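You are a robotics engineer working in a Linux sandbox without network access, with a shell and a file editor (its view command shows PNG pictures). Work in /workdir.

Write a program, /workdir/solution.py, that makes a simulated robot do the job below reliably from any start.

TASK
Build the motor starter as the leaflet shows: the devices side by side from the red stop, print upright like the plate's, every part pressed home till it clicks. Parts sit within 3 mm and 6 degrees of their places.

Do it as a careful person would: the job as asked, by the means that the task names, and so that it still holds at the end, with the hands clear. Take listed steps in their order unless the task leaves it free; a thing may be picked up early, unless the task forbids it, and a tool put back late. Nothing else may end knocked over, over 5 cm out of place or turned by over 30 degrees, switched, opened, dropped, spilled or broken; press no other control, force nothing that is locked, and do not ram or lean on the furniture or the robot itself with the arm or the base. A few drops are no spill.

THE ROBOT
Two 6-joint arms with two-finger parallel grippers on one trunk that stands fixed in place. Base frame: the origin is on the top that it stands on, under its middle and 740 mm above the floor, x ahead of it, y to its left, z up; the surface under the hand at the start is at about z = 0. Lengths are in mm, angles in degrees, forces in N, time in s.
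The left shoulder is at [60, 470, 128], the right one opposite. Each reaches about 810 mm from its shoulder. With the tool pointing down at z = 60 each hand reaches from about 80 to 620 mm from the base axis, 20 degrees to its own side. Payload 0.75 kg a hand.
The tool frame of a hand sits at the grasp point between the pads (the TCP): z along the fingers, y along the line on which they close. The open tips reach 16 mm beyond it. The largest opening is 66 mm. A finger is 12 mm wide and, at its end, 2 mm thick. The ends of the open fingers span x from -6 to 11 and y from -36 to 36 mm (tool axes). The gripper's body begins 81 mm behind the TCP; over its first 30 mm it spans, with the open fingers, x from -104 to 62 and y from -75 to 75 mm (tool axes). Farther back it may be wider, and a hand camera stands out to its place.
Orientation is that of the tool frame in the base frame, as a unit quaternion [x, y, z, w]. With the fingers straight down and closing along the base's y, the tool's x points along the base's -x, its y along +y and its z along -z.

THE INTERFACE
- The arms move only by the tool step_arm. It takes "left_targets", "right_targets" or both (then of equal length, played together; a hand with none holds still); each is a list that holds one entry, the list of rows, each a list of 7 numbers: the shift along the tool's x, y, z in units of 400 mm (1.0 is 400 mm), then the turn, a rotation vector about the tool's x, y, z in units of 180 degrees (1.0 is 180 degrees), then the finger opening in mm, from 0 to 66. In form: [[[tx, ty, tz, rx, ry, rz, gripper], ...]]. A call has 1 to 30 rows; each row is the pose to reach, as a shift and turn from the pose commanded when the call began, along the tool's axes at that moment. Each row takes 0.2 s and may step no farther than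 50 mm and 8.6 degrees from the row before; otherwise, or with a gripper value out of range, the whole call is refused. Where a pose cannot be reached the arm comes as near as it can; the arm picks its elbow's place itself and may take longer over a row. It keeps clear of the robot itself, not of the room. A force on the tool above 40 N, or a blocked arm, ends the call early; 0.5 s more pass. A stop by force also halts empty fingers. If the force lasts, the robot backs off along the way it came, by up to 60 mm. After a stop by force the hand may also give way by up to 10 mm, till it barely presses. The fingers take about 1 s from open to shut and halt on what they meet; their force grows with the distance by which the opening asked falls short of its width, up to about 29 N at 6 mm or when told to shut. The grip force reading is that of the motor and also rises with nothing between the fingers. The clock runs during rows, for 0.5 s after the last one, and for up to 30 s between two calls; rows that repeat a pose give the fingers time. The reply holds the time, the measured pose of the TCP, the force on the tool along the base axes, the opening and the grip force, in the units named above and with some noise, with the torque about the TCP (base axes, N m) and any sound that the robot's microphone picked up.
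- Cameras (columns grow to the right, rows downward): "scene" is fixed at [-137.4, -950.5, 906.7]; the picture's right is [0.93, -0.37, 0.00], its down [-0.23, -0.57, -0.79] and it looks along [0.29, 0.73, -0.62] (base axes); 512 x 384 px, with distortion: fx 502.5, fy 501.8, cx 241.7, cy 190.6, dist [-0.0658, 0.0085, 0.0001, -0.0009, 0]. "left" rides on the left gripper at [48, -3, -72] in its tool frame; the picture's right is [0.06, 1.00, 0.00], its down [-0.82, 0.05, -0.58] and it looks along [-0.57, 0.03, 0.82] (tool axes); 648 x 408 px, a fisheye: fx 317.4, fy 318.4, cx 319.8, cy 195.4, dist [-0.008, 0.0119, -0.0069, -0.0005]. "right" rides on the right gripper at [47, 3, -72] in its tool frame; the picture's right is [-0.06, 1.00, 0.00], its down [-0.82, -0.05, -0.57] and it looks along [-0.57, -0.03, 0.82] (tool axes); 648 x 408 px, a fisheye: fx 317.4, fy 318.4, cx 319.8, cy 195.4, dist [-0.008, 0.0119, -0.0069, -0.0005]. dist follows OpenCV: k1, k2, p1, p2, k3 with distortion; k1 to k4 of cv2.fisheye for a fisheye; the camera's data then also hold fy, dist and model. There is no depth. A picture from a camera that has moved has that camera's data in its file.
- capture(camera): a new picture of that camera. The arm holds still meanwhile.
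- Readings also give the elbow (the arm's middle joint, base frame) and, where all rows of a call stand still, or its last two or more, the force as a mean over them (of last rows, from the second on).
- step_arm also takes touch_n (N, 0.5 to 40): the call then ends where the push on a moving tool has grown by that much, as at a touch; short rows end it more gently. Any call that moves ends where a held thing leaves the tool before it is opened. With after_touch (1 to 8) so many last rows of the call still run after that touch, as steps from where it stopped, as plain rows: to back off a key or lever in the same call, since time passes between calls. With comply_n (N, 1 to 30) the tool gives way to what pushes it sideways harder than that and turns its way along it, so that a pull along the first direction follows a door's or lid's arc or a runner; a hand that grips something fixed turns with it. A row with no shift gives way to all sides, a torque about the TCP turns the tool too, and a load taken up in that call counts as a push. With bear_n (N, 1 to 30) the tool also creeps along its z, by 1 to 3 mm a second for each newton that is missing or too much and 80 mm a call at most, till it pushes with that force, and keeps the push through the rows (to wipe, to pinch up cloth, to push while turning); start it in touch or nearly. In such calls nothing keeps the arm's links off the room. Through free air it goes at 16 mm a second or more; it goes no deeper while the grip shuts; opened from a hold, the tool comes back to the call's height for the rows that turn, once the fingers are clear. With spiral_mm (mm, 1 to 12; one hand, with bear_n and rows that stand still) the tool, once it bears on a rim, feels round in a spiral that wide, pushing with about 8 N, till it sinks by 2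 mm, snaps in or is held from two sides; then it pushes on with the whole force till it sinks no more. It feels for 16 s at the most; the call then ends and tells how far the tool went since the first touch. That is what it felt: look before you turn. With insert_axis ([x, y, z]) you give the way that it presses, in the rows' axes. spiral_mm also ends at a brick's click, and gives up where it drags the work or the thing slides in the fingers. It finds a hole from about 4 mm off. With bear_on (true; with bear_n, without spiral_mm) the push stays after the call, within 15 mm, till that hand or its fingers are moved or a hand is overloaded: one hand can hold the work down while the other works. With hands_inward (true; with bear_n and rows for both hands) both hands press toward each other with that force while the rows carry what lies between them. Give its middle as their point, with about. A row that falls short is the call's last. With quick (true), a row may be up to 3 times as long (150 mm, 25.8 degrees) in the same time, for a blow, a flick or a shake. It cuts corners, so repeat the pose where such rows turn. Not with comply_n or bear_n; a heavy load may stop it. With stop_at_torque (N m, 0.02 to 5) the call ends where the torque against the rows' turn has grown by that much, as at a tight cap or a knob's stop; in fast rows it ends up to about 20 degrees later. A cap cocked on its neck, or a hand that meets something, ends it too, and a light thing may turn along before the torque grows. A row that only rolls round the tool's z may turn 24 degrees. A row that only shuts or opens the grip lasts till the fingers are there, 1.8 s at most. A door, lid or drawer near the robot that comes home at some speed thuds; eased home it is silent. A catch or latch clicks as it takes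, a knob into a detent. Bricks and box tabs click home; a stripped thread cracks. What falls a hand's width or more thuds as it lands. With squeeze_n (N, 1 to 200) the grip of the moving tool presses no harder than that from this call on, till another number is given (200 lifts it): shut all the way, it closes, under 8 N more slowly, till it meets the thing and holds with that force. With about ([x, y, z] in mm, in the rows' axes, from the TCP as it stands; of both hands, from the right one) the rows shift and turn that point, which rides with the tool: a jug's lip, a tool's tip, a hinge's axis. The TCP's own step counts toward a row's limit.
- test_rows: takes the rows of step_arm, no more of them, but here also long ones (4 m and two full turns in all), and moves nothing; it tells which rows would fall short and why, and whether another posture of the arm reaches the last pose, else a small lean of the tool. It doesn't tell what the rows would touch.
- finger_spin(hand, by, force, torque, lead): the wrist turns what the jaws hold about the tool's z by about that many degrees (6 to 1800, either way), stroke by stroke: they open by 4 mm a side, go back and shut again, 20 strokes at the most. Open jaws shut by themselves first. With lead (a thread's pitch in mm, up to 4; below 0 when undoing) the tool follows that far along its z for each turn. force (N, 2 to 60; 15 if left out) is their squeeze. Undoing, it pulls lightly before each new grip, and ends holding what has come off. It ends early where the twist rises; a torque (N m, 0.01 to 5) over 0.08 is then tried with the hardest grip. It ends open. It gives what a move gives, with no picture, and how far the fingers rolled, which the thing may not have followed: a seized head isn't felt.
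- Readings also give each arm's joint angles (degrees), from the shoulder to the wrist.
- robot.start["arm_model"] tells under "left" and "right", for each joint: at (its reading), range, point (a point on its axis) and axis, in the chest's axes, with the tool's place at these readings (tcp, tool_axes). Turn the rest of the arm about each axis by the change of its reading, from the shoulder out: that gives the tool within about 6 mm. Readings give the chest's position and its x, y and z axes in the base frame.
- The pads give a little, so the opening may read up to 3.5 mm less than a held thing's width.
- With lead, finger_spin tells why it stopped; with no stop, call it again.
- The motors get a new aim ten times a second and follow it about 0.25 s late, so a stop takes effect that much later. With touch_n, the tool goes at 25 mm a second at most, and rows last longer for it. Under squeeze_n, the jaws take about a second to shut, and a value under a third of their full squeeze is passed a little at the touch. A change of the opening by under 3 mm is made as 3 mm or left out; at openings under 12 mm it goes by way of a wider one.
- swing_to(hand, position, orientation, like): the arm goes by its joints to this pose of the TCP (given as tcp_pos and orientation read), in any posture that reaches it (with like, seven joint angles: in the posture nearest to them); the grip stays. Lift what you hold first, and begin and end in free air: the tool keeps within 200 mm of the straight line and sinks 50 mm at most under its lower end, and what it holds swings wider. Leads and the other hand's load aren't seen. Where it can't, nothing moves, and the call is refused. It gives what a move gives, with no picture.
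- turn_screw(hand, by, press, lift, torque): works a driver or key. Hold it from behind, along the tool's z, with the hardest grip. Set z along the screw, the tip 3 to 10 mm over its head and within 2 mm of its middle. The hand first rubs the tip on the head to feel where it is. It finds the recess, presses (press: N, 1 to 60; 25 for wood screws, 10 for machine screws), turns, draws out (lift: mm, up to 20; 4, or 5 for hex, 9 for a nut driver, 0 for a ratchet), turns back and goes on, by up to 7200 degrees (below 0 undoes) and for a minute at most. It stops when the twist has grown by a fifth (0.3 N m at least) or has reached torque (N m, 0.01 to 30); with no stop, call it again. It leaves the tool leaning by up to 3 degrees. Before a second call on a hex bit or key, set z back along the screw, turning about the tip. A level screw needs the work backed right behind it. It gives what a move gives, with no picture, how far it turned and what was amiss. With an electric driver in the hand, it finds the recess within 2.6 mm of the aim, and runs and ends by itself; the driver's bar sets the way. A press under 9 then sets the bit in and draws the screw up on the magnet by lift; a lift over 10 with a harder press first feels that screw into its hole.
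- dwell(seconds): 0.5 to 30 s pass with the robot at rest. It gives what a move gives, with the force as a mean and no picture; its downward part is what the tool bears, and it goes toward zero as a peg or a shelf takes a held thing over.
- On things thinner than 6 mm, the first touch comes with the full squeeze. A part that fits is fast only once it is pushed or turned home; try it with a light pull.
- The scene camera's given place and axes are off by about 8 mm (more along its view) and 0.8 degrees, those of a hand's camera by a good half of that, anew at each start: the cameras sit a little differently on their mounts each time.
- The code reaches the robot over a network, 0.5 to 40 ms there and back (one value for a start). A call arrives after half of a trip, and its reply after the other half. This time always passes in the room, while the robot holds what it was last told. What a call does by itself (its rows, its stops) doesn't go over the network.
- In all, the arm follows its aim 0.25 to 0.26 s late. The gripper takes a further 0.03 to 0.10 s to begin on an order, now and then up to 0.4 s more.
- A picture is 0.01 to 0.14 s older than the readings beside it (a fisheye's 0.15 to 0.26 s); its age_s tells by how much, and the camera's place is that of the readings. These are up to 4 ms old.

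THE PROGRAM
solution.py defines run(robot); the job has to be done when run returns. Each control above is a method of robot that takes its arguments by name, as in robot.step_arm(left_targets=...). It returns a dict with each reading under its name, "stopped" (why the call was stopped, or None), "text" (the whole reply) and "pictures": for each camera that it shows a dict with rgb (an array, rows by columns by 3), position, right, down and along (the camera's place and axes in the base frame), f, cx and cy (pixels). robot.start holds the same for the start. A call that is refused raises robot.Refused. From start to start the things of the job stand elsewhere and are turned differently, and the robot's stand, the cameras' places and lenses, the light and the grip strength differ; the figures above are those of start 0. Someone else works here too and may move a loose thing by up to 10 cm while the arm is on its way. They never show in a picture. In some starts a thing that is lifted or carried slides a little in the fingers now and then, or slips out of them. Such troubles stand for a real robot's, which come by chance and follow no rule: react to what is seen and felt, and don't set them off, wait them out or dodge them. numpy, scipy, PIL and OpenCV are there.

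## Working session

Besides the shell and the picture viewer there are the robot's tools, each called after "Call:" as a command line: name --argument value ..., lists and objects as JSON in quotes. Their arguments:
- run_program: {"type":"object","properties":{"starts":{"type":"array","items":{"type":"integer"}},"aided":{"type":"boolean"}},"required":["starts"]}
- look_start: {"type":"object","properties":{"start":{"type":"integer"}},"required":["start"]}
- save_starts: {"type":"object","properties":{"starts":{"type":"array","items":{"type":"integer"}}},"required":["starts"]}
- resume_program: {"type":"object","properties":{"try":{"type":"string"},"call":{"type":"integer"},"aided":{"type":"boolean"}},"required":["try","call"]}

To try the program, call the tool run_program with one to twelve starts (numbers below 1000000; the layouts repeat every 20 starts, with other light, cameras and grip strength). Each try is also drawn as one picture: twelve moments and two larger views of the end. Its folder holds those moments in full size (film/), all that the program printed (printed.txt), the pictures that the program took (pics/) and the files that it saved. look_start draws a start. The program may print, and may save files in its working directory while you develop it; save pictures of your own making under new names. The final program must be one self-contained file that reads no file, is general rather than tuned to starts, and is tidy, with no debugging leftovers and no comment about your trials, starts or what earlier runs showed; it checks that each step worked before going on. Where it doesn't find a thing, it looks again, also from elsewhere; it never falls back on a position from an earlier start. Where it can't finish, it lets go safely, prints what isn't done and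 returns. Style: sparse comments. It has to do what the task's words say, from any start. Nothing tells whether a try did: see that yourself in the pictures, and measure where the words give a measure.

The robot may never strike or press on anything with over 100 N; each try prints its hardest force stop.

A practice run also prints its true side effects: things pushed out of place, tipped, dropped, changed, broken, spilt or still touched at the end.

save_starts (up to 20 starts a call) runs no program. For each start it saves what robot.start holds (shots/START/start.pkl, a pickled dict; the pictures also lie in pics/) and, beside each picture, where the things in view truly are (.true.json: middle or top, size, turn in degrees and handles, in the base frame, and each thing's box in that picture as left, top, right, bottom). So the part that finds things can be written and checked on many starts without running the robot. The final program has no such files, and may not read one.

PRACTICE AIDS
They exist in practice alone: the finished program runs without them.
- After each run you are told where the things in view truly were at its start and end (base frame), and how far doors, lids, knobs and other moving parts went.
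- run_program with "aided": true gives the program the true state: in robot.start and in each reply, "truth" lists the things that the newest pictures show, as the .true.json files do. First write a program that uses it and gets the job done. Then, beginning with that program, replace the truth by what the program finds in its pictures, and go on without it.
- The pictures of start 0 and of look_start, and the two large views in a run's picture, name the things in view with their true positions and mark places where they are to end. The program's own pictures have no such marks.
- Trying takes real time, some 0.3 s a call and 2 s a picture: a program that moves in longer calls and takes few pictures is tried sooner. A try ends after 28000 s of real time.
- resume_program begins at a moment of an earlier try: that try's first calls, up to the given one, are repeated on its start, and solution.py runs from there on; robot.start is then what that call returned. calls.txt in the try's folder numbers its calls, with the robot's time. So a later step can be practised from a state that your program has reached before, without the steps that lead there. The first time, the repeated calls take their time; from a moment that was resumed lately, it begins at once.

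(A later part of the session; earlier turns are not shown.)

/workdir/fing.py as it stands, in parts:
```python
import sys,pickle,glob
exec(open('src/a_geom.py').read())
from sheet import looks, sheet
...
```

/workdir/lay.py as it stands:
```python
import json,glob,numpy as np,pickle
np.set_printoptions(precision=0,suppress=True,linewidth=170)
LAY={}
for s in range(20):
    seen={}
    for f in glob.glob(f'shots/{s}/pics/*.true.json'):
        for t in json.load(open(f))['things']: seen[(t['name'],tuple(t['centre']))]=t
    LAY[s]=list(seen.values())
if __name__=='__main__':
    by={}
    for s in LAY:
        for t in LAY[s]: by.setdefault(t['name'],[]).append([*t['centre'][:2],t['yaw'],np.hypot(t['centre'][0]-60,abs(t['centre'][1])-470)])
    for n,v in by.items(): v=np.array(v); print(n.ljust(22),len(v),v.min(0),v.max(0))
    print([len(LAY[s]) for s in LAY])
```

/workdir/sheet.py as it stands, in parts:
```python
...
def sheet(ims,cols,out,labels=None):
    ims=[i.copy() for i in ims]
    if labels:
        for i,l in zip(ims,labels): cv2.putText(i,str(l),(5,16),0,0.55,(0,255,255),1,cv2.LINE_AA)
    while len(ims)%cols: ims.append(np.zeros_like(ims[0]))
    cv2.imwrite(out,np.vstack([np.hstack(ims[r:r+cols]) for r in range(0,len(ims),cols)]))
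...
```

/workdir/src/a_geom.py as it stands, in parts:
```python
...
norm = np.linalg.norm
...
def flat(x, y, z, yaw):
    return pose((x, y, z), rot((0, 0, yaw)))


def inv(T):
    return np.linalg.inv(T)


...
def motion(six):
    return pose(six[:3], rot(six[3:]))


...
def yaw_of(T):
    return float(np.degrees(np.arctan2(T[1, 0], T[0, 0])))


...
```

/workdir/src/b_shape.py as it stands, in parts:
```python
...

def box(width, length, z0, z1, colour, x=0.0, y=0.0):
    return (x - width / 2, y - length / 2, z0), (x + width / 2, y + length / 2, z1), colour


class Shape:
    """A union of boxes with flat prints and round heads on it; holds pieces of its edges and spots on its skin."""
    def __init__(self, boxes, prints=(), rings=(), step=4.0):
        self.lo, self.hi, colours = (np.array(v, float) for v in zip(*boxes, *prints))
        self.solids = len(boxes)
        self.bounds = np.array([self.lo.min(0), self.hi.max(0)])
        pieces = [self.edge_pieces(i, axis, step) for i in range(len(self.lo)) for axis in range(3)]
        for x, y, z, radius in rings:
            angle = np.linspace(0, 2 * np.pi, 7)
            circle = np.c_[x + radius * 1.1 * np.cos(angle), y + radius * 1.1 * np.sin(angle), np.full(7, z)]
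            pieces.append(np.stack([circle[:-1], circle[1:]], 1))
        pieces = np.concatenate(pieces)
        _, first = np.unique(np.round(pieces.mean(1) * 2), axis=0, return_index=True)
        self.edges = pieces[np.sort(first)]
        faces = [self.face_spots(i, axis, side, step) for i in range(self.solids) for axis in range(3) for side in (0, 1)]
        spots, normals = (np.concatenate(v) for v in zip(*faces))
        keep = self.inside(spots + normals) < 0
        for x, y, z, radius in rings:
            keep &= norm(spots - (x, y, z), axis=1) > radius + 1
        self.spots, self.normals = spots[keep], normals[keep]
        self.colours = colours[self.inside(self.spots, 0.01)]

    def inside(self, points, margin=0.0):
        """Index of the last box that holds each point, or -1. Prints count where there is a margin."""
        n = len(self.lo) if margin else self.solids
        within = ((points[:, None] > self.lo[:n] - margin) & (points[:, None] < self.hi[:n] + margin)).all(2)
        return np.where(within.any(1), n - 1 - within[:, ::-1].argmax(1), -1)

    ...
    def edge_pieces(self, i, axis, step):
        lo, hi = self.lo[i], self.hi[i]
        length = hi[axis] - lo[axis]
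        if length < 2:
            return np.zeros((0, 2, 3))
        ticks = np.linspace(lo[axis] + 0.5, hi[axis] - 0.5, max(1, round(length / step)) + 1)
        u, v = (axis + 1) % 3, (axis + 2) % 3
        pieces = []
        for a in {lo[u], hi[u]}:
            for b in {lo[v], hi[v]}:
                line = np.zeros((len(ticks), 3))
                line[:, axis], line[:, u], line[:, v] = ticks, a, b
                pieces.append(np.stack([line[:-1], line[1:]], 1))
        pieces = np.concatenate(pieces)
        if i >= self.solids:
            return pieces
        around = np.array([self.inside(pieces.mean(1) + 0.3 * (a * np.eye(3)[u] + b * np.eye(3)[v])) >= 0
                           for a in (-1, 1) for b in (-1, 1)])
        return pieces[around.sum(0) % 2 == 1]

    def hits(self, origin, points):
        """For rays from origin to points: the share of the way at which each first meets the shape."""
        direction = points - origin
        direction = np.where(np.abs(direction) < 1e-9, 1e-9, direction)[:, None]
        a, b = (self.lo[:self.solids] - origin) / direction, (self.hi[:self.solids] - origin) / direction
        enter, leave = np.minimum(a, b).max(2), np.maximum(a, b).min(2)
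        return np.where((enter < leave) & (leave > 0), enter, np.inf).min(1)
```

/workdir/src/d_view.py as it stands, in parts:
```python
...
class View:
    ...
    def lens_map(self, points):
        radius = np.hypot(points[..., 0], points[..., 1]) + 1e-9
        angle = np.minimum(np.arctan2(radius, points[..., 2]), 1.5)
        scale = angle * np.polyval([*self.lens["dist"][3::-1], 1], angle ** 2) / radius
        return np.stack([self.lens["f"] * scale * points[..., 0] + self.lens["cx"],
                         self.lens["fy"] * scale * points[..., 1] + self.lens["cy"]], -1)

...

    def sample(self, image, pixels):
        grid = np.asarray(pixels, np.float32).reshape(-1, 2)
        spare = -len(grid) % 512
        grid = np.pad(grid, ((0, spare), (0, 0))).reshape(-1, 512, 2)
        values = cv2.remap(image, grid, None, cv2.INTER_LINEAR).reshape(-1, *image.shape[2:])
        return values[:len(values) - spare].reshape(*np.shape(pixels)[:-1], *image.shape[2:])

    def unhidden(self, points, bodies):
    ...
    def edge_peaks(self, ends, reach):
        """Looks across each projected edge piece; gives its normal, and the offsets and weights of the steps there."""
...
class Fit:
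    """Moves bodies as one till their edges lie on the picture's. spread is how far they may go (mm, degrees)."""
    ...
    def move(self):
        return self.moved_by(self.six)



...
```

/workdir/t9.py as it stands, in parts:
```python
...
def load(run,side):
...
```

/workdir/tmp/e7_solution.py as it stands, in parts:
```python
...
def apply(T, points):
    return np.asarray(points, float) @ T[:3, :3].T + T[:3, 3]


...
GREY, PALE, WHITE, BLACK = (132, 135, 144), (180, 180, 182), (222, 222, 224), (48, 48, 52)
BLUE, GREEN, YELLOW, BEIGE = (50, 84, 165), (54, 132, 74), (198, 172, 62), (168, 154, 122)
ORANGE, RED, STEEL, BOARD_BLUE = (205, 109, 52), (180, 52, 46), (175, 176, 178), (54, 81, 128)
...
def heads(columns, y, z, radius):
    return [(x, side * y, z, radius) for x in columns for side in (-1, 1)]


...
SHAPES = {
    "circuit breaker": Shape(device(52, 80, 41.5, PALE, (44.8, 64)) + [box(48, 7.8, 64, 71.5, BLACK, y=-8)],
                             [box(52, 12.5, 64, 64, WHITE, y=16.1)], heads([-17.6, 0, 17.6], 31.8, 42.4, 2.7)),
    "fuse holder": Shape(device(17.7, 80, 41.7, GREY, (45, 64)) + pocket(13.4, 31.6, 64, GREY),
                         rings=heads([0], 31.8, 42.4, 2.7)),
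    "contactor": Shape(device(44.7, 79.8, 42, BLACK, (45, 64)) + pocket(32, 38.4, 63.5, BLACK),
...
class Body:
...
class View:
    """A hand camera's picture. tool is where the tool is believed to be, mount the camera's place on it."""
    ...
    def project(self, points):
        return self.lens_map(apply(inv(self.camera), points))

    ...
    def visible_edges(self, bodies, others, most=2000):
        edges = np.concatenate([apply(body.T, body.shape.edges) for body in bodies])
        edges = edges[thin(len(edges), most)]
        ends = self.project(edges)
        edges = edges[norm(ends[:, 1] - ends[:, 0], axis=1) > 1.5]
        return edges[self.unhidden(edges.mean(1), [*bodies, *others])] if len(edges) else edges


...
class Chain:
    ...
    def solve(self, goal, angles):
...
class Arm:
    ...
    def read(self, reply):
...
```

```bash
cd /workdir && cat src/g_hand.py src/log.py e7.py dv.py
```

```text
# ---------------------------------------------------------------- hands

TIP = 16.2
DOWN = rot((180, 0, 0))


class Hand(Arm):
    """An arm with its camera, and where that camera has seen the plate and the parts."""

    def __init__(self, robot, side):
        super().__init__(robot, side)
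        picture = robot.start["pictures"][side]
        axes = rot(rotvec(np.c_[picture["right"], picture["down"], picture["along"]]))
        self.mount = inv(self.reading) @ pose(picture["position"], axes)
        self.outward = 1 if side == "left" else -1
        self.sightings, self.places = [], {}

    def picture(self):
        return self.robot.capture(camera=self.side)["pictures"][self.side]

    def look(self):
        return View(self.picture(), self.tool, self.mount, self.gap)

    def aimed(self, spot, yaw, tilt, distance, lean):
        """The pose from which the camera has the spot at that distance, lean degrees off the tool's z."""
        T = tool_pose((0, 0, 0), yaw, tilt)
        sight = rot((0, -lean, 0))[:, 2]
        return shifted(T, spot - apply(T, self.mount[:3, 3] + distance * sight))

    def park(self):
        self.move(tool_pose((300, 300 * self.outward, 230), 45, 10))

    def sight(self, name, shape, shot, around, reach):
        picture, angles = shot
        view = View(picture, self.tool_at(angles, self.errors), self.mount, self.gap)
        score, T = search(view, shape, self.places.get(name, around), [], reach, np.arange(-12, 13, 3), 5)
        fit = Fit(view, [Body(shape, T)], [], T, (10, 10, 10, 3, 3, 3), (12, 6, 3))
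        if fit.support > 0.42:
            self.sightings.append((name, angles, view.tool, fit))
            self.places, _ = calibrate(self, self.sightings)
        return fit.support

    def survey(self):
        board, plate = np.array([295, 305 * self.outward, 0]), np.array([265, 30 * self.outward, 0])
        shots = []
        for yaw, tilt, distance, lean in ((0, 24, 330, 29), (-50, 20, 300, 27), (90, 15, 320, 27)):
            self.move(self.aimed(board, yaw, tilt, distance, lean))
            shots.append((self.picture(), self.angles))
        self.mount = mount_from_fingers([View(picture, self.tool, self.mount, self.gap) for picture, _ in shots])
        for shot in shots:
            self.sight("board", BOARD, shot, flat(*board, -90), 70)
        for yaw, tilt, distance in ((90, 0, 230), (0, 0, 290)):
            self.move(self.aimed(plate, yaw, tilt, distance, 20))
            self.sight("plate", PLATE, (self.picture(), self.angles), flat(plate[0], -25, 0, -90), 50)
        self.park()
        return [View(picture, self.tool_at(angles, self.errors), self.mount, self.gap) for picture, angles in shots]


import pickle, time
class Spy:
    def __init__(s,r): s.r=r; s.log=[]; s.start=r.start; s.Refused=r.Refused; s.truth=[]; s.n=0
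    def __getattr__(s,k):
        def f(**kw):
            s.n+=1
            rep=getattr(s.r,k)(**kw); s.log.append((k,kw,rep))
            if 'truth' in rep and k=='capture': s.truth=rep['truth']
            return rep
        return f
    def save(s): pickle.dump((s.start,s.log),open('log.pkl','wb'))
    def where(s,name):
        return [(t['centre'],t['yaw'],t.get('tilt')) for t in s.truth if name in t['name']]
np.set_printoptions(precision=1,suppress=True,linewidth=170)

GR={'circuit breaker':(-3,44.5,44.8),'fuse holder':(0,44.5,45),'contactor':(-3,45,45),'timer':(0,44.5,44.8),'relay socket':(1,16,57.7),
 'grey terminal':(0,33,37.7),'blue terminal':(0,33,37.7),'earth terminal':(0,33,37.7),'end stop':(0,18,45.9),
 'fuse carrier':(-2.5,8.5,29.5),'auxiliary block':(-3,9,35.9),'relay':(-3,17,27.9),'marker':(-2.5,9,27.7)}
SEQ=[('circuit breaker',-93.5,14),('fuse holder',-58,14),('contactor',-26,14),('timer',6,14),('relay socket',29.5,14),('grey terminal',50,14),('grey terminal',62.5,14),('grey terminal',75,14),('blue terminal',87.5,14),('earth terminal',100,14),('end stop',113.5,14),
 ('fuse carrier',-58,78),('auxiliary block',-26,78),('relay',29.5,46),('marker',113.5,46)]
ORD={'left':['circuit breaker','contactor','fuse holder','timer','relay socket','auxiliary block'],'right':['earth terminal','end stop','grey terminal','grey terminal','grey terminal','blue terminal','relay','fuse carrier','marker']}
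def level(T): return flat(*T[:3,3],yaw_of(T))
def job(robot):
    L=Hand(robot,'left'); R=Hand(robot,'right'); R.park(); L.park(); K={}
    for H in (L,R):
        views=H.survey(); print(H.errors,H.places['plate'][:2,3])
        places=[H.places['board']@flat(x,y,8,0) for x,y in grid(np.arange(-100,101,50),np.arange(-125,126,50))]
        known=K[H.side]=[]
        for n in ORD[H.side]:
            sc,T=max((scan(v,SHAPES[n],places,known,(-12,-4,4,12)) for v in views),key=lambda e:e[0]); known.append(Body(SHAPES[n],T,n))
    seated=[]; H=None
    for n,sx,sz in SEQ:
        gx,tip,w=GR[n]; N=L if n in ORD['left'] else R
        if H and H is not N: H.park()
        H=N; known=K[H.side]
        b=[k for k in known if k.name==n][0]; known.remove(b); grip=pose((gx,0,tip+TIP),DOWN)
        H.opening=min(66,w+16); tips=np.array([3,0,10.])
        for attempt in range(3):
            H.move(shifted(level(b.T)@grip,(0,0,100)))
            for up in (40,2):
                v=H.look(); sc,T=settle(v,b.shape,level(b.T),known,12,(-4,0,4)); print(n,'seen',round(sc,2),T[:3,3],robot.n)
                if sc<.3: break
                b.T=T; H.move(shifted(level(b.T)@grip,(0,0,up)),step=20)
            else: break
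            print('MOVED?',[(t['name'],t['centre'],t['yaw'],t['tilt']) for t in robot.truth])
            H.opening=66; H.move(H.aimed(b.T[:3,3],45,15,300,24)); v=H.look()
            sc,T=scan(v,b.shape,[shifted(level(b.T),(x,y,0)) for x,y in grid(*[np.arange(-100,101,50)]*2)],known,np.arange(-40,41,8))
            print('rescan',round(sc,2),T[:3,3] if sc else None,robot.where(n.split()[-1]))
            if sc<.3: return
            b.T=T; H.opening=min(66,w+16)
        G=level(b.T)@grip; m0=H.miss(G,tips); H.trim(G,tips,1.2,1.5); print(' at grip',m0,H.miss(G,tips),H.stopped)
        if norm(H.miss(G,tips))>5: print('UNREACHED'); H.move(shifted(H.tool,(0,0,90))); known.append(b); continue
        H.set_opening(0); held=inv(H.tool)@b.T; H.sag.carry({'circuit breaker':2.2,'contactor':3,'timer':.8,'fuse holder':.6}.get(n,.2))
        H.move(shifted(G,(0,0,90)),step=20); print(' gap',H.gap,H.heard); H.heard=''
        def in_hand(v,held):
            f=Fit(v,[Body(b.shape,v.tool@held)],[],v.tool,(4,1.5,4,1,4,2),(12,6,3)); held=inv(v.tool)@f.move@v.tool@held
            print('  held',as_six(grip@held),round(f.support,2),end=' '); return held
        def dropped():
            if H.gap<w-5 or H.stopped:
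                print('DROPPED',H.stopped,H.gap,H.heard,H.tool[:3,3],robot.n); H.opening=66; H.move(shifted(H.tool,(0,0,40))); H.look(); return True
        if dropped(): return
        held=pose(held[:3,3]*(1,0,1),DOWN); held=in_hand(H.look(),held); print()
        seat=flat(sx,0,sz,0); P=H.places['plate']
        for up,dx in (((85 if H is L else 45,8),(14,5),(10,.5)) if sz<20 else ((108-sz,0),(11,0))):
            G=P@shifted(seat,(dx,0,up))@inv(held); G=H.eased(G) if up>20 else G; H.move(G,step=28 if up>20 else 14)
            if dropped(): return
            m=H.miss(G,held[:3,3])
            v=H.look(); held=in_hand(v,held)
            f=Fit(v,[Body(PLATE,P)]+[Body(s.shape,P@s.T) for s in seated],[Body(b.shape,v.tool@held)],P@seat,(4,4,3,.5,.5,.7),(10,5,3)); P=f.move@P
            print('miss',m,'plate',f.six,round(f.support,2),'on',as_six(inv(P@seat)@v.tool@held),[x for x in robot.where('') if abs(x[0][1]+25+sx)<12 and abs(x[0][0]-270)<20 and x[0][2]>sz+20][-1:])
        foot=held[:3,3]; G=P@seat@inv(held)
        def tell(t): print('  ',t,as_six(inv(P@seat)@H.tool@held),H.force,H.heard,H.stopped)
        H.trim(shifted(G,(0,0,10)),foot); tell('trim')
        H.ease(shifted(G,(0,0,-1)),foot,free=False); tell('down')
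        for F in (6,12,18,24,30):
            if H.heard: break
            H.bear((0,0,-F),foot); tell(F)
        H.bear((0,0,0),foot); ok=H.heard; H.heard=''; H.sag.carry(0)
        H.set_opening(min(66,w+12)); H.move(shifted(H.tool,(0,0,50)),step=15); v=H.look()
        print('AFTER',n,ok,F,-25-sx,[x for x in robot.where('') if abs(x[0][1]+25+sx)<6 and abs(x[0][0]-270)<20],H.heard)
        seated.append(Body(b.shape,seat))
        H.move(H.eased(shifted(H.tool,(0,0,max(0,135-H.tool[2,3])))))
    H.park()
def run(robot):
    S=Spy(robot)
    try: job(S)
    finally: S.save(); print('\n'*40)
import sys,pickle,glob,time,types,json
for f in sorted(glob.glob('/workdir/src/[a-g]_*.py')): exec(open(f).read())
from sheet import looks, sheet
from lay import LAY
np.set_printoptions(precision=2,suppress=True,linewidth=170)
TRUE={'rail contactor':'contactor','blue timer':'timer','orange relay':'relay','yellow marker':'marker'}
def start_of(s): return pickle.load(open(f'/workdir/shots/{s}/start.pkl','rb'))
def arm_of(st,side): return Arm(types.SimpleNamespace(start=st),side)
def given_mount(A,pic):
    return inv(A.reading)@pose(pic['position'],rot(rotvec(np.c_[pic['right'],pic['down'],pic['along']])))
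def draw(view,bodies,k=1,others=(),col=(0,0,255),im=None):
    if im is None:
        im=cv2.resize(np.ascontiguousarray(view.rgb[...,::-1]),None,fx=k,fy=k,interpolation=cv2.INTER_CUBIC)
        cs,_=cv2.findContours(cv2.resize(view.clear.astype(np.uint8),None,fx=k,fy=k,interpolation=0),cv2.RETR_LIST,cv2.CHAIN_APPROX_NONE)
        cv2.drawContours(im,cs,-1,(0,160,0),1)
    if not bodies: return im
    for a,b in view.project(view.visible_edges(bodies,others)):
        m=(a+b)/2; a=m+(a-m)*.6; b=m+(b-m)*.6
        cv2.line(im,tuple(np.round(((a+.5)*k-.5)*16).astype(int)),tuple(np.round(((b+.5)*k-.5)*16).astype(int)),col,1,cv2.LINE_AA,4)
    return im
def truth(s):
    out=[]
    for t in LAY[s]:
        n=TRUE.get(t['name'],t['name'])
        if n in SHAPES: out.append(Body(SHAPES[n],flat(*t['centre'][:2],8,t['yaw']),n))
        elif 'board' in n: out.append(Body(BOARD,flat(*t['centre'][:2],0,t['yaw']),n))
        elif 'plate' in n: out.append(Body(PLATE,flat(*t['centre'][:2],0,t['yaw']),n))
    return out
def replay(run,hook=None,code=None):
    """Runs a try's own program on its log; hook(kind, locals) sees every Fit."""
    st,log=pickle.load(open(f'/workdir/runs/{run}/log.pkl','rb')); it=iter(log)
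    class R:
        start=st; Refused=RuntimeError; n=0; truth=[]
        def where(s,n): return []
        def __getattr__(s,k):
            def f(**kw):
                kk,_,r=next(it); s.n+=1; assert kk==k,(kk,k); s.truth=r.get('truth',s.truth); return r
            return f
    G={'print':lambda *a,**k:None}; exec(open(code or f'/workdir/runs/{run}/solution.py').read(),G); r=R()
    if hook: hook(G,r)
    try: G['job'](r)
    except (StopIteration,G['Trouble']): pass
    return G
```

View /workdir/start0/pics/000_scene.png

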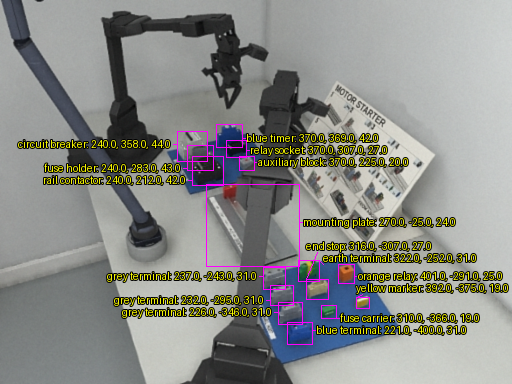

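View /workdir/tmp/a.png

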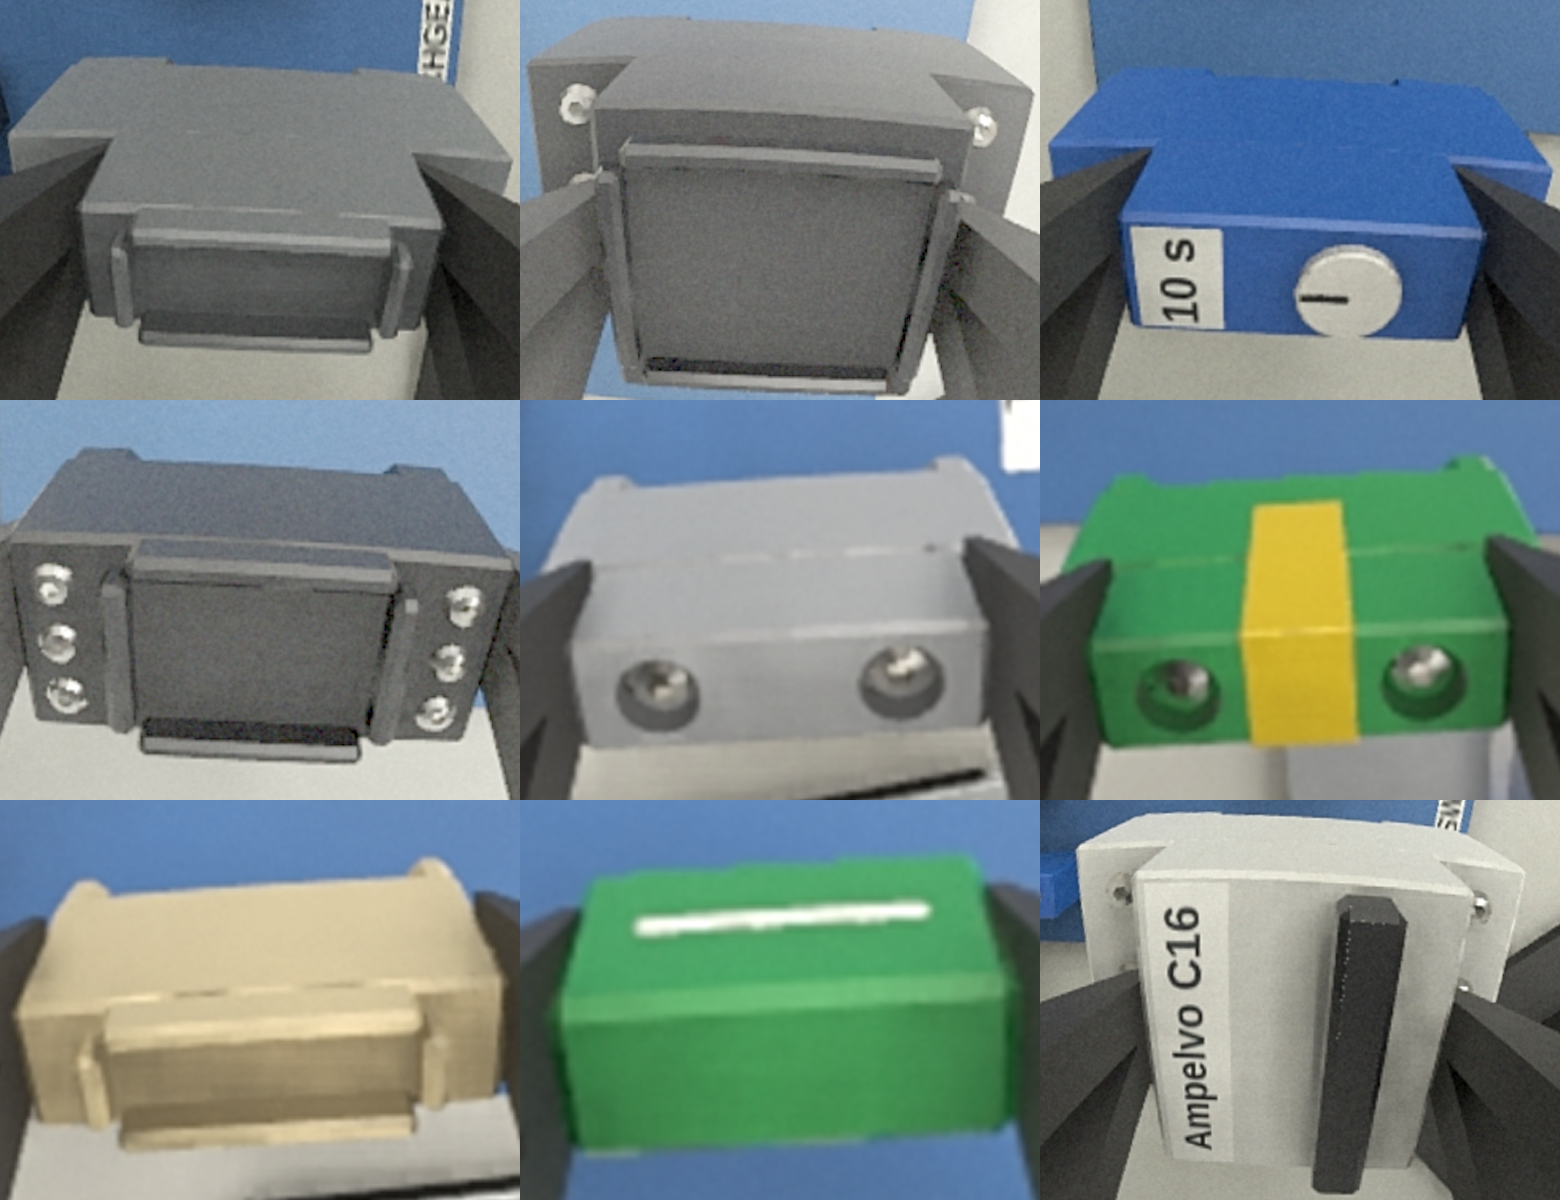

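```bash
cd /workdir && cat t11.py t12.py t13.py sheet.py lay.py; ls runs runs/010_start0 | head -80; ls runs/010_start0/film
```

```text
from dv import *
OUT=[]
for run in ('010_start0','010_start1','010_start2'):
    def hook(G,r):
        F=G['Fit']; names={id(v):k for k,v in G['SHAPES'].items()}; names[id(G['PLATE'])]='plate'; names[id(G['BOARD'])]='board'
        def Fit2(view,bodies,others,pivot,spread,reaches=(10,5,3)):
            f=F(view,bodies,others,pivot,spread,reaches)
            if r.n>27: OUT.append(dict(run=run,n=r.n,pic=view.lens,tool=view.tool,mount=view.mount,gap=view.gap,bodies=[(names[id(b.shape)],f.move@b.T) for b in bodies],others=[(names[id(b.shape)],b.T) for b in others],held=pivot is view.tool,truth=r.truth,support=f.support))
            return f
        G['Fit']=Fit2
    replay(run,hook)
pickle.dump(OUT,open('tmp/fits.pkl','wb')); print(len(OUT))
from dv import *
O=pickle.load(open('tmp/fits.pkl','rb')); ims=[]
for n in sys.argv[1].split(','):
    c=[o for o in O if o['held'] and o['bodies'][0][0]==n]; o=c[int(sys.argv[2])]
    v=View(o['pic'],o['tool'],o['mount'],o['gap']); b=Body(SHAPES[n],o['bodies'][0][1]); k=3
    f=Fit(v,[b],[],v.tool,(2,1,2,1,2,1),(4,3)); b.T=f.move@b.T
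    m=v.project(apply(b.T,b.shape.bounds.mean(0)+(0,0,5))); x,y=int(m[0])-105,max(0,int(m[1])-80)
    g=lambda im:(255*(im/255.)**.6).astype(np.uint8)[y*k:(y+160)*k,x*k:(x+210)*k]
    ims.append(np.vstack([g(cv2.resize(np.ascontiguousarray(v.rgb[...,::-1]),None,fx=k,fy=k,interpolation=cv2.INTER_CUBIC)),g(draw(v,[b],k))]))
sheet(ims,3,'tmp/a.png')
from dv import *
O=pickle.load(open('tmp/fits.pkl','rb')); ims=[]
for n in sys.argv[1].split(','):
    c=[o for o in O if o['held'] and o['bodies'][0][0]==n]; o=c[int(sys.argv[2])]
    v=View(o['pic'],o['tool'],o['mount'],o['gap']); b=Body(SHAPES[n],o['bodies'][0][1])
    p=v.project(apply(b.T,b.shape.spots)); lo,hi=p.min(0)-8,p.max(0)+8; k=min(520/(hi-lo)[0],400/(hi-lo)[1]); m=(lo+hi)/2
    im=cv2.warpAffine(np.ascontiguousarray(v.rgb[...,::-1]),np.array([[k,0,260-k*m[0]],[0,k,200-k*m[1]]]),(520,400),flags=cv2.INTER_CUBIC)
    ims.append((255*(im/255.)**(.45 if n in('contactor','relay socket') else .8)).astype(np.uint8))
sheet(ims,3,'tmp/a.png')
import cv2,numpy as np,pickle,sys
def looks(run):
    log=pickle.load(open(f'{run}/log.pkl','rb'))
    out=[];last={}
    for l in log:
        if l[0]=='look':
            r=dict(last); r.update(l[4]); out.append(l[:4]+(r,)+l[5:])
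        else: last=l[4]
    return out
def sheet(ims,cols,out,labels=None):
    ims=[i.copy() for i in ims]
    if labels:
        for i,l in zip(ims,labels): cv2.putText(i,str(l),(5,16),0,0.55,(0,255,255),1,cv2.LINE_AA)
    while len(ims)%cols: ims.append(np.zeros_like(ims[0]))
    cv2.imwrite(out,np.vstack([np.hstack(ims[r:r+cols]) for r in range(0,len(ims),cols)]))
if __name__=='__main__':
    ls=looks(sys.argv[1]); idx=eval(sys.argv[2])
    idx=[i for i in idx if i<len(ls)]
    sheet([np.ascontiguousarray(ls[i][4]['pictures'][ls[i][1]]['rgb'][...,::-1]) for i in idx],3,sys.argv[3],[f'{i} {ls[i][5]}' for i in idx])
import json,glob,numpy as np,pickle
np.set_printoptions(precision=0,suppress=True,linewidth=170)
LAY={}
for s in range(20):
    seen={}
    for f in glob.glob(f'shots/{s}/pics/*.true.json'):
        for t in json.load(open(f))['things']: seen[(t['name'],tuple(t['centre']))]=t
    LAY[s]=list(seen.values())
if __name__=='__main__':
    by={}
    for s in LAY:
        for t in LAY[s]: by.setdefault(t['name'],[]).append([*t['centre'][:2],t['yaw'],np.hypot(t['centre'][0]-60,abs(t['centre'][1])-470)])
    for n,v in by.items(): v=np.array(v); print(n.ljust(22),len(v),v.min(0),v.max(0))
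    print([len(LAY[s]) for s in LAY])
runs:
002_start0
003_start3
004_start18
004_start8
005_start0
005_start1
005_start18
005_start3
005_start5
005_start8
006_start0
006_start1
006_start18
006_start3
006_start5
006_start8
007_start0
007_start18
008_start0
009_start0
010_start0
010_start1
010_start2
010_start3

runs/010_start0:
calls.txt
film
film.png
log.pkl
pics
printed.txt
solution.py
00_0s.png
01_33s.png
02_81s.png
03_107s.png
04_139s.png
05_176s.png
06_235s.png
07_298s.png
08_373s.png
09_466s.png
10_609s.png
11_719s.png
```

```bash
cd /workdir && cat > t14.py <<'EOF'
from dv import *
O=pickle.load(open('tmp/fits.pkl','rb')); ims=[]
for n in sys.argv[1].split(','):
    for held,i in ((False,1),(True,0),(True,-1)):
        c=[o for o in O if o['held']==held and o['bodies'][0][0]==n]; o=c[i]
        v=View(o['pic'],o['tool'],o['mount'],o['gap']); b=Body(SHAPES[n],o['bodies'][0][1])
        p=v.project(apply(b.T,b.shape.spots)); lo,hi=p.min(0)-10,p.max(0)+10; k=min(480/(hi-lo)[0],330/(hi-lo)[1]); m=(lo+hi)/2
        M=np.array([[k,0,240-k*m[0]],[0,k,165-k*m[1]]])
        im=cv2.warpAffine(np.ascontiguousarray(v.rgb[...,::-1]),M,(480,330),flags=cv2.INTER_CUBIC)
        for a,bb in v.project(v.visible_edges([b],[])):
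            q=(a+bb)/2@M[:,:2].T+M[:,2]; cv2.circle(im,tuple(np.round(q*16).astype(int)),24,(255,0,255),-1,cv2.LINE_AA,4)
        ims.append(im)
sheet(ims,3,'tmp/a.png')
EOF
python3 t14.py "fuse carrier,auxiliary block,relay,marker"
```

```text
(no output)
```

View /workdir/tmp/a.png

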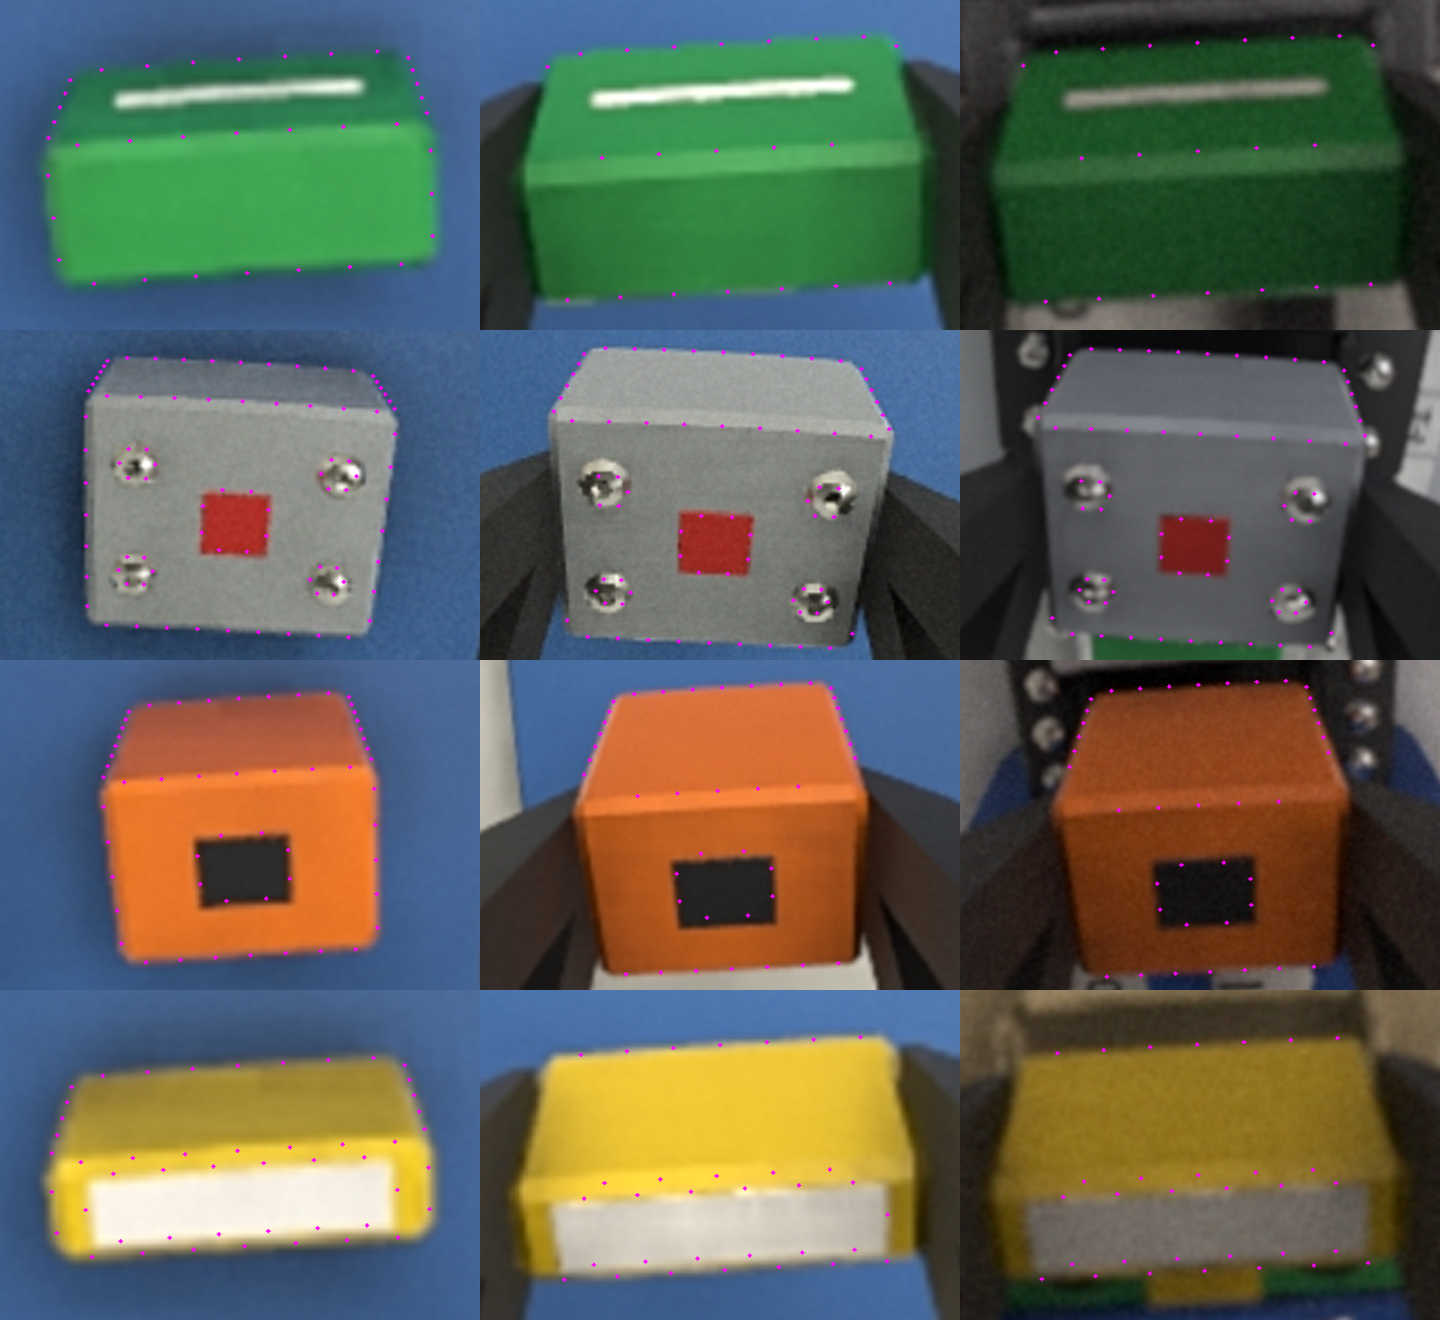

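```bash
cd /workdir && cp -r src tmp/src_e7 && python3 - <<'EOF'
s=open('src/b_shape.py').read()
s=s.replace('''def box(width, length, z0, z1, colour, x=0.0, y=0.0):
    return (x - width / 2, y - length / 2, z0), (x + width / 2, y + length / 2, z1), colour
''','''def box(width, length, z0, z1, colour, x=0.0, y=0.0, bevel=0.0):
    return (x - width / 2, y - length / 2, z0), (x + width / 2, y + length / 2, z1), colour, bevel
''')
s=s.replace("self.lo, self.hi, colours = (np","self.lo, self.hi, colours, self.bevels = (np")
s=s.replace('''        ticks = np.linspace(lo[axis] + 0.5, hi[axis] - 0.5, max(1, round(length / step)) + 1)
        u, v = (axis + 1) % 3, (axis + 2) % 3
        pieces = []
        for a in {lo[u], hi[u]}:
            for b in {lo[v], hi[v]}:
                line = np.zeros((len(ticks), 3))
                line[:, axis], line[:, u], line[:, v] = ticks, a, b
                pieces.append(np.stack([line[:-1], line[1:]], 1))
        pieces = np.concatenate(pieces)
        if i >= self.solids:
            return pieces
        around = np.array([self.inside(pieces.mean(1) + 0.3 * (a * np.eye(3)[u] + b * np.eye(3)[v])) >= 0
                           for a in (-1, 1) for b in (-1, 1)])
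        return pieces[around.sum(0) % 2 == 1]
''','''        ticks = np.linspace(lo[axis] + 0.5, hi[axis] - 0.5, max(1, round(length / step)) + 1)
        along, u, v = np.roll(np.eye(3), -axis, 0)
        line = np.stack([ticks[:-1], ticks[1:]], 1)[..., None] * along
        corners = [(u * (lo, hi)[a] + v * (lo, hi)[b], u * (1 - 2 * a), v * (1 - 2 * b)) for a in (0, 1) for b in (0, 1)]
        pieces = []
        for corner, first, second in corners:
            edge = line + corner
            around = sum(self.inside(edge.mean(1) + 0.3 * (a * u + b * v)) >= 0 for a in (-1, 1) for b in (-1, 1))
            if i >= self.solids:
                pieces.append(edge)
            else:
                pieces += [edge[around == 3], *(edge[around == 1] + self.bevels[i] * way for way in (first, second))]
        return np.concatenate(pieces)
''')
s=s.replace('''        a, b = (self.lo[:self.solids] - origin) / direction, (self.hi[:self.solids] - origin) / direction
''','''        lo, hi = (corner[:self.solids] for corner in (self.lo + self.bevels[:, None] / 2, self.hi - self.bevels[:, None] / 2))
        a, b = (lo - origin) / direction, (hi - origin) / direction
''')
s=s.replace("np.round(pieces.mean(1) * 2)","np.round(pieces.mean(1) * 5 + 0.13)")
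open('src/b_shape.py','w').write(s)
s=open('src/d_view.py').read()
s=s.replace('''    def sample(self, image, pixels):''','''    def baring(self, body):
        """A copy in which a held body counts as clear right up to the fingers."""
        points = apply(inv(self.tool) @ body.T, body.shape.edges.reshape(-1, 3))
        pixels = self.lens_map(apply(inv(self.mount), points[np.abs(points[:, 1]) < self.gap / 2 + 2]))
        view, mask = copy.copy(self), np.zeros_like(self.clear)
        if len(pixels):
            cv2.fillConvexPoly(mask, cv2.convexHull(np.round(pixels).astype(np.int32)), 1)
        view.clear, view.grains = np.maximum(self.clear, cv2.dilate(mask, np.ones((11, 11)))), {}
        return view

    def sample(self, image, pixels):''')
open('src/d_view.py','w').write(s)
s=open('src/a_geom.py').read()
s=s.replace("import cv2\n","import copy\n\nimport cv2\n")
open('src/a_geom.py','w').write(s)
EOF
cat > t15.py <<'EOF'
from dv import *
O=pickle.load(open('tmp/fits.pkl','rb'))
def dev(w,l,p,c,nose=None):
    b=[box(w,l,6,p['sh'],c,bevel=p['c'])]+[box(w,(l-p['notch'])/2,0,6,c,y=s*(l+p['notch'])/4,bevel=p['cf']) for s in(-1,1)]
    return b+([box(w,nose,p['sh'],p['top'],c,bevel=p['cn'])] if nose else [])
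def pock(p,floor,c):
    return [x for s in(-1,1) for x in (box(p['t'],p['bl'],floor,p['rim'],c,x=s*p['px']),box(p['bw'],p['t'],floor,p['rim'],c,y=s*p['py']))]
D=dict(notch=39.4,c=1.,cf=.6)
M={
'circuit breaker':(dict(D,sh=42,top=64,cn=1.2,hw=48,hl=8,hz=72,hy=-8,pw=50,pl=12.5,py=16.1,sx=17.6,sy=31.8,sz=42.6,r=2.7),lambda p:Shape(dev(52,80,p,PALE,45)+[box(p['hw'],p['hl'],p['top'],p['hz'],BLACK,y=p['hy'],bevel=.8)],[box(p['pw'],p['pl'],p['top'],p['top'],WHITE,y=p['py'])],heads([-p['sx'],0,p['sx']],p['sy'],p['sz'],p['r']))),
'fuse holder':(dict(D,sh=42,top=64,cn=1.,t=2,bl=31.6,bw=13.4,px=7.7,py=16.8,rim=68.5,sy=31.8,sz=42.6,r=2.7),lambda p:Shape(dev(18,80,p,GREY,45)+pock(p,p['top'],GREY),rings=heads([0],p['sy'],p['sz'],p['r']))),
'contactor':(dict(D,sh=42,top=64,cn=1.2,t=2,bl=38,bw=32,px=17,py=20.2,rim=68,sx=15.3,sy=31.8,sz=42.6,r=2.7),lambda p:Shape(dev(45,80,p,BLACK,45)+pock(p,p['top'],BLACK),rings=heads([-p['sx'],0,p['sx']],p['sy'],p['sz'],p['r']))),
'timer':(dict(D,sh=42,top=64,cn=1.,pw=15.3,pl=11.3,py=15.3,sy=31.8,sz=42.6,r=2.7,dy=-6,dz=67,dr=6.4),lambda p:Shape(dev(18,80,p,BLUE,45),[box(p['pw'],p['pl'],p['top'],p['top'],WHITE,y=p['py'])],heads([0],p['sy'],p['sz'],p['r'])+[(0,p['dy'],p['dz'],p['dr'])])),
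'relay socket':(dict(D,sh=32,t=2,bl=30,bw=23,px=12.5,py=16.1,rim=36.3,sx=8.1,sy=23.9,sz=32.6,r=2.5),lambda p:Shape(dev(28,58,p,BLACK)+pock(p,p['sh'],BLACK),rings=heads([-p['sx'],0,p['sx']],p['sy'],p['sz'],p['r']))),
'terminal':(dict(D,sh=30,top=46,cn=.8,sy=11.1,r=3.8),lambda p:Shape(dev(12,50,p,GREY,38),rings=heads([0],p['sy'],p['top']+.1,p['r']))),
'end stop':(dict(D,sh=32,t=2,bl=29,bw=9.4,px=5.7,py=15.7,rim=36.5),lambda p:Shape(dev(14,46,p,BEIGE)+pock(p,p['sh'],BEIGE))),
'fuse carrier':(dict(w=12,h=22,c=1.1,pl=21,p0=10,p1=12.5),lambda p:Shape([box(p['w'],30,0,p['h'],GREEN,bevel=p['c'])],[box(0,p['pl'],p['p0'],p['p1'],WHITE,x=s*p['w']/2) for s in(-1,1)])),
'auxiliary block':(dict(w=30,h=24,c=1.2,pw=8,sx=6.9,sy=11.8,sz=24.6,r=2.2),lambda p:Shape([box(p['w'],36,0,p['h'],GREY,bevel=p['c'])],[box(p['pw'],p['pw'],p['h'],p['h'],RED)],heads([-p['sx'],p['sx']],p['sy'],p['sz'],p['r']))),
'relay':(dict(w=21,h=34,c=1.2,pw=8,pl=10),lambda p:Shape([box(p['w'],28,0,p['h'],ORANGE,bevel=p['c'])],[box(p['pw'],p['pl'],p['h'],p['h'],BLACK)])),
'marker':(dict(w=8,h=22,c=.9,pw=6,pl=22),lambda p:Shape([box(p['w'],28,0,p['h'],YELLOW,bevel=p['c'])],[box(p['pw'],p['pl'],p['h'],p['h'],WHITE)])),
}
for name in sys.argv[1].split(',') if len(sys.argv)>1 else M:
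    p0,make=M[name]; keys=list(p0); x0=np.array([p0[k] for k in keys],float)+np.arange(len(keys))*1e-3+.0123; x=x0.copy()
    sig=np.array([.3 if k in('c','cf','cn','w','t') else .5 if k in('sh','top','h') else 1.5 for k in keys])
    obs=[o for o in O if name in o['bodies'][0][0] and (name!='relay' or o['bodies'][0][0]=='relay') and 'earth' not in o['bodies'][0][0]][:60]
    V=[]
    for o in obs:
        v=View(o['pic'],o['tool'],o['mount'],o['gap']); T=o['bodies'][0][1]
        V.append([v,T if o['held'] else flat(*T[:3,3],yaw_of(T)),o['held']])
    for it in range(8):
        sh=make(dict(zip(keys,x))); ds=[]
        for i in range(len(x)):
            e=make(dict(zip(keys,x+1e-5*np.eye(len(x))[i]))).edges
            ds.append((e-sh.edges).mean(1)/1e-5 if e.shape==sh.edges.shape else sh.edges.mean(1)*0)
        ds=np.array(ds); A=np.diag(1/sig**2); g=(x0-x)/sig**2; sup=[]
        for e in V:
            v,T,held=e; b=Body(sh,T); vv=v.baring(b) if held else v
            f=Fit(vv,[b],[],T,(2,2,2,2,2,2) if held else (2,2,2,.5,.5,2),(5,3) if it==0 else (3,)); T=e[1]=b.T=f.move@T; sup.append(f.support)
            E=apply(T,sh.edges); ends=vv.project(E); ok=(norm(ends[:,1]-ends[:,0],axis=1)>2)&vv.unhidden(E.mean(1),[b])
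            if ok.sum()<8: continue
            normal,place,weight=vv.edge_peaks(ends[ok],5); width=(1.8,1.5,1.2,1,.8,.8,.7,.7)[it]
            bel=weight*np.exp(-.5*(place/width)**2); trust=bel.sum(1)/(bel.sum(1)+.25); pull=(bel*place).sum(1)/(bel.sum(1)+1e-9)
            m=sh.edges.mean(1)[ok]; base=vv.project(apply(T,m)); off=lambda P:((vv.project(apply(T,P))-base)*normal).sum(1)/.01
            Jp=np.stack([off(apply(motion(.01*q),m)) for q in np.eye(6)],1); Jd=np.stack([off(m+.01*d[ok]) for d in ds],1)
            w=trust/1.; Hp=(Jp.T*w)@Jp+np.diag(1/np.array((3,3,3,3,3,3) if held else (3,3,3,.7,.7,3))**2.); Hx=(Jp.T*w)@Jd; K=np.linalg.solve(Hp,Hx)
            A+=((Jd.T*w)@Jd-Hx.T@K)*.2; g+=((Jd.T*w)@pull-K.T@((Jp.T*w)@pull))*.2
        x=x+np.linalg.solve(A,g)
    print(name,len(V),'support %.2f'%np.mean(sup),' '.join('%s=%.2f(%.2f)'%t for t in zip(keys,x,np.sqrt(np.diag(inv(A))))),flush=True)
EOF
time python3 t15.py
```

```text
circuit breaker 18 support 0.55 notch=39.41(1.50) c=0.62(0.06) cf=0.89(0.26) sh=42.27(0.30) top=63.88(0.30) cn=0.74(0.04) hw=47.32(0.15) hl=7.74(0.05) hz=71.81(0.34) hy=-7.98(0.05) pw=50.44(0.19) pl=12.48(0.08) py=15.81(0.05) sx=17.20(0.10) sy=31.33(0.11) sz=43.24(0.35) r=2.54(0.06)
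fuse holder 18 support 0.57 notch=37.96(0.65) c=0.56(0.08) cf=1.22(0.18) sh=42.43(0.27) top=63.92(0.29) cn=0.61(0.07) t=2.26(0.06) bl=29.83(0.17) bw=12.15(0.20) px=7.71(0.05) py=16.57(0.06) rim=68.27(0.30) sy=31.03(0.24) sz=43.92(0.54) r=2.66(0.16)
contactor 18 support 0.53 notch=39.41(1.50) c=0.12(0.06) cf=0.80(0.25) sh=41.98(0.27) top=64.84(0.28) cn=0.87(0.05) t=2.53(0.05) bl=36.75(0.22) bw=31.03(0.23) px=17.06(0.04) py=20.57(0.04) rim=67.74(0.29) sx=14.94(0.10) sy=31.42(0.11) sz=44.08(0.34) r=2.72(0.06)
timer 18 support 0.61 notch=38.30(0.86) c=0.82(0.07) cf=1.44(0.18) sh=42.31(0.26) top=64.39(0.28) cn=0.85(0.05) pw=15.23(0.18) pl=11.32(0.13) py=15.15(0.08) sy=31.07(0.24) sz=43.27(0.55) r=2.93(0.16) dy=-6.01(0.12) dz=65.87(0.33) dr=6.89(0.09)
relay socket 18 support 0.52 notch=37.97(0.35) c=0.83(0.06) cf=1.56(0.12) sh=32.23(0.24) t=2.43(0.06) bl=28.54(0.20) bw=20.88(0.20) px=12.35(0.05) py=16.23(0.05) rim=35.98(0.25) sx=8.13(0.07) sy=23.59(0.07) sz=32.87(0.25) r=2.62(0.04)
terminal 60 support 0.60 notch=38.20(0.25) c=0.13(0.05) cf=1.20(0.09) sh=29.76(0.26) top=46.38(0.23) cn=0.45(0.03) sy=11.15(0.05) r=3.94(0.04)
end stop 18 support 0.60 notch=40.83(0.36) c=0.45(0.08) cf=1.20(0.12) sh=31.76(0.29) t=2.29(0.06) bl=27.73(0.18) bw=7.95(0.20) px=5.74(0.05) py=15.59(0.07) rim=36.15(0.32)
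fuse carrier 15 support 0.61 w=11.90(0.11) h=21.92(0.37) c=1.06(0.06) pl=20.21(0.36) p0=9.14(0.35) p1=12.26(0.37)
auxiliary block 10 support 0.57 w=29.84(0.15) h=23.78(0.34) c=0.73(0.09) pw=7.73(0.20) sx=6.99(0.11) sy=12.10(0.10) sz=25.07(0.39) r=2.17(0.07)
relay 10 support 0.60 w=20.83(0.14) h=33.58(0.42) c=0.93(0.08) pw=7.55(0.28) pl=9.61(0.24)
marker 10 support 0.67 w=7.39(0.17) h=21.92(0.42) c=0.51(0.11) pw=6.31(0.19) pl=23.09(0.30)
real	0m19.437s
user	0m19.160s
sys	0m0.404s
```

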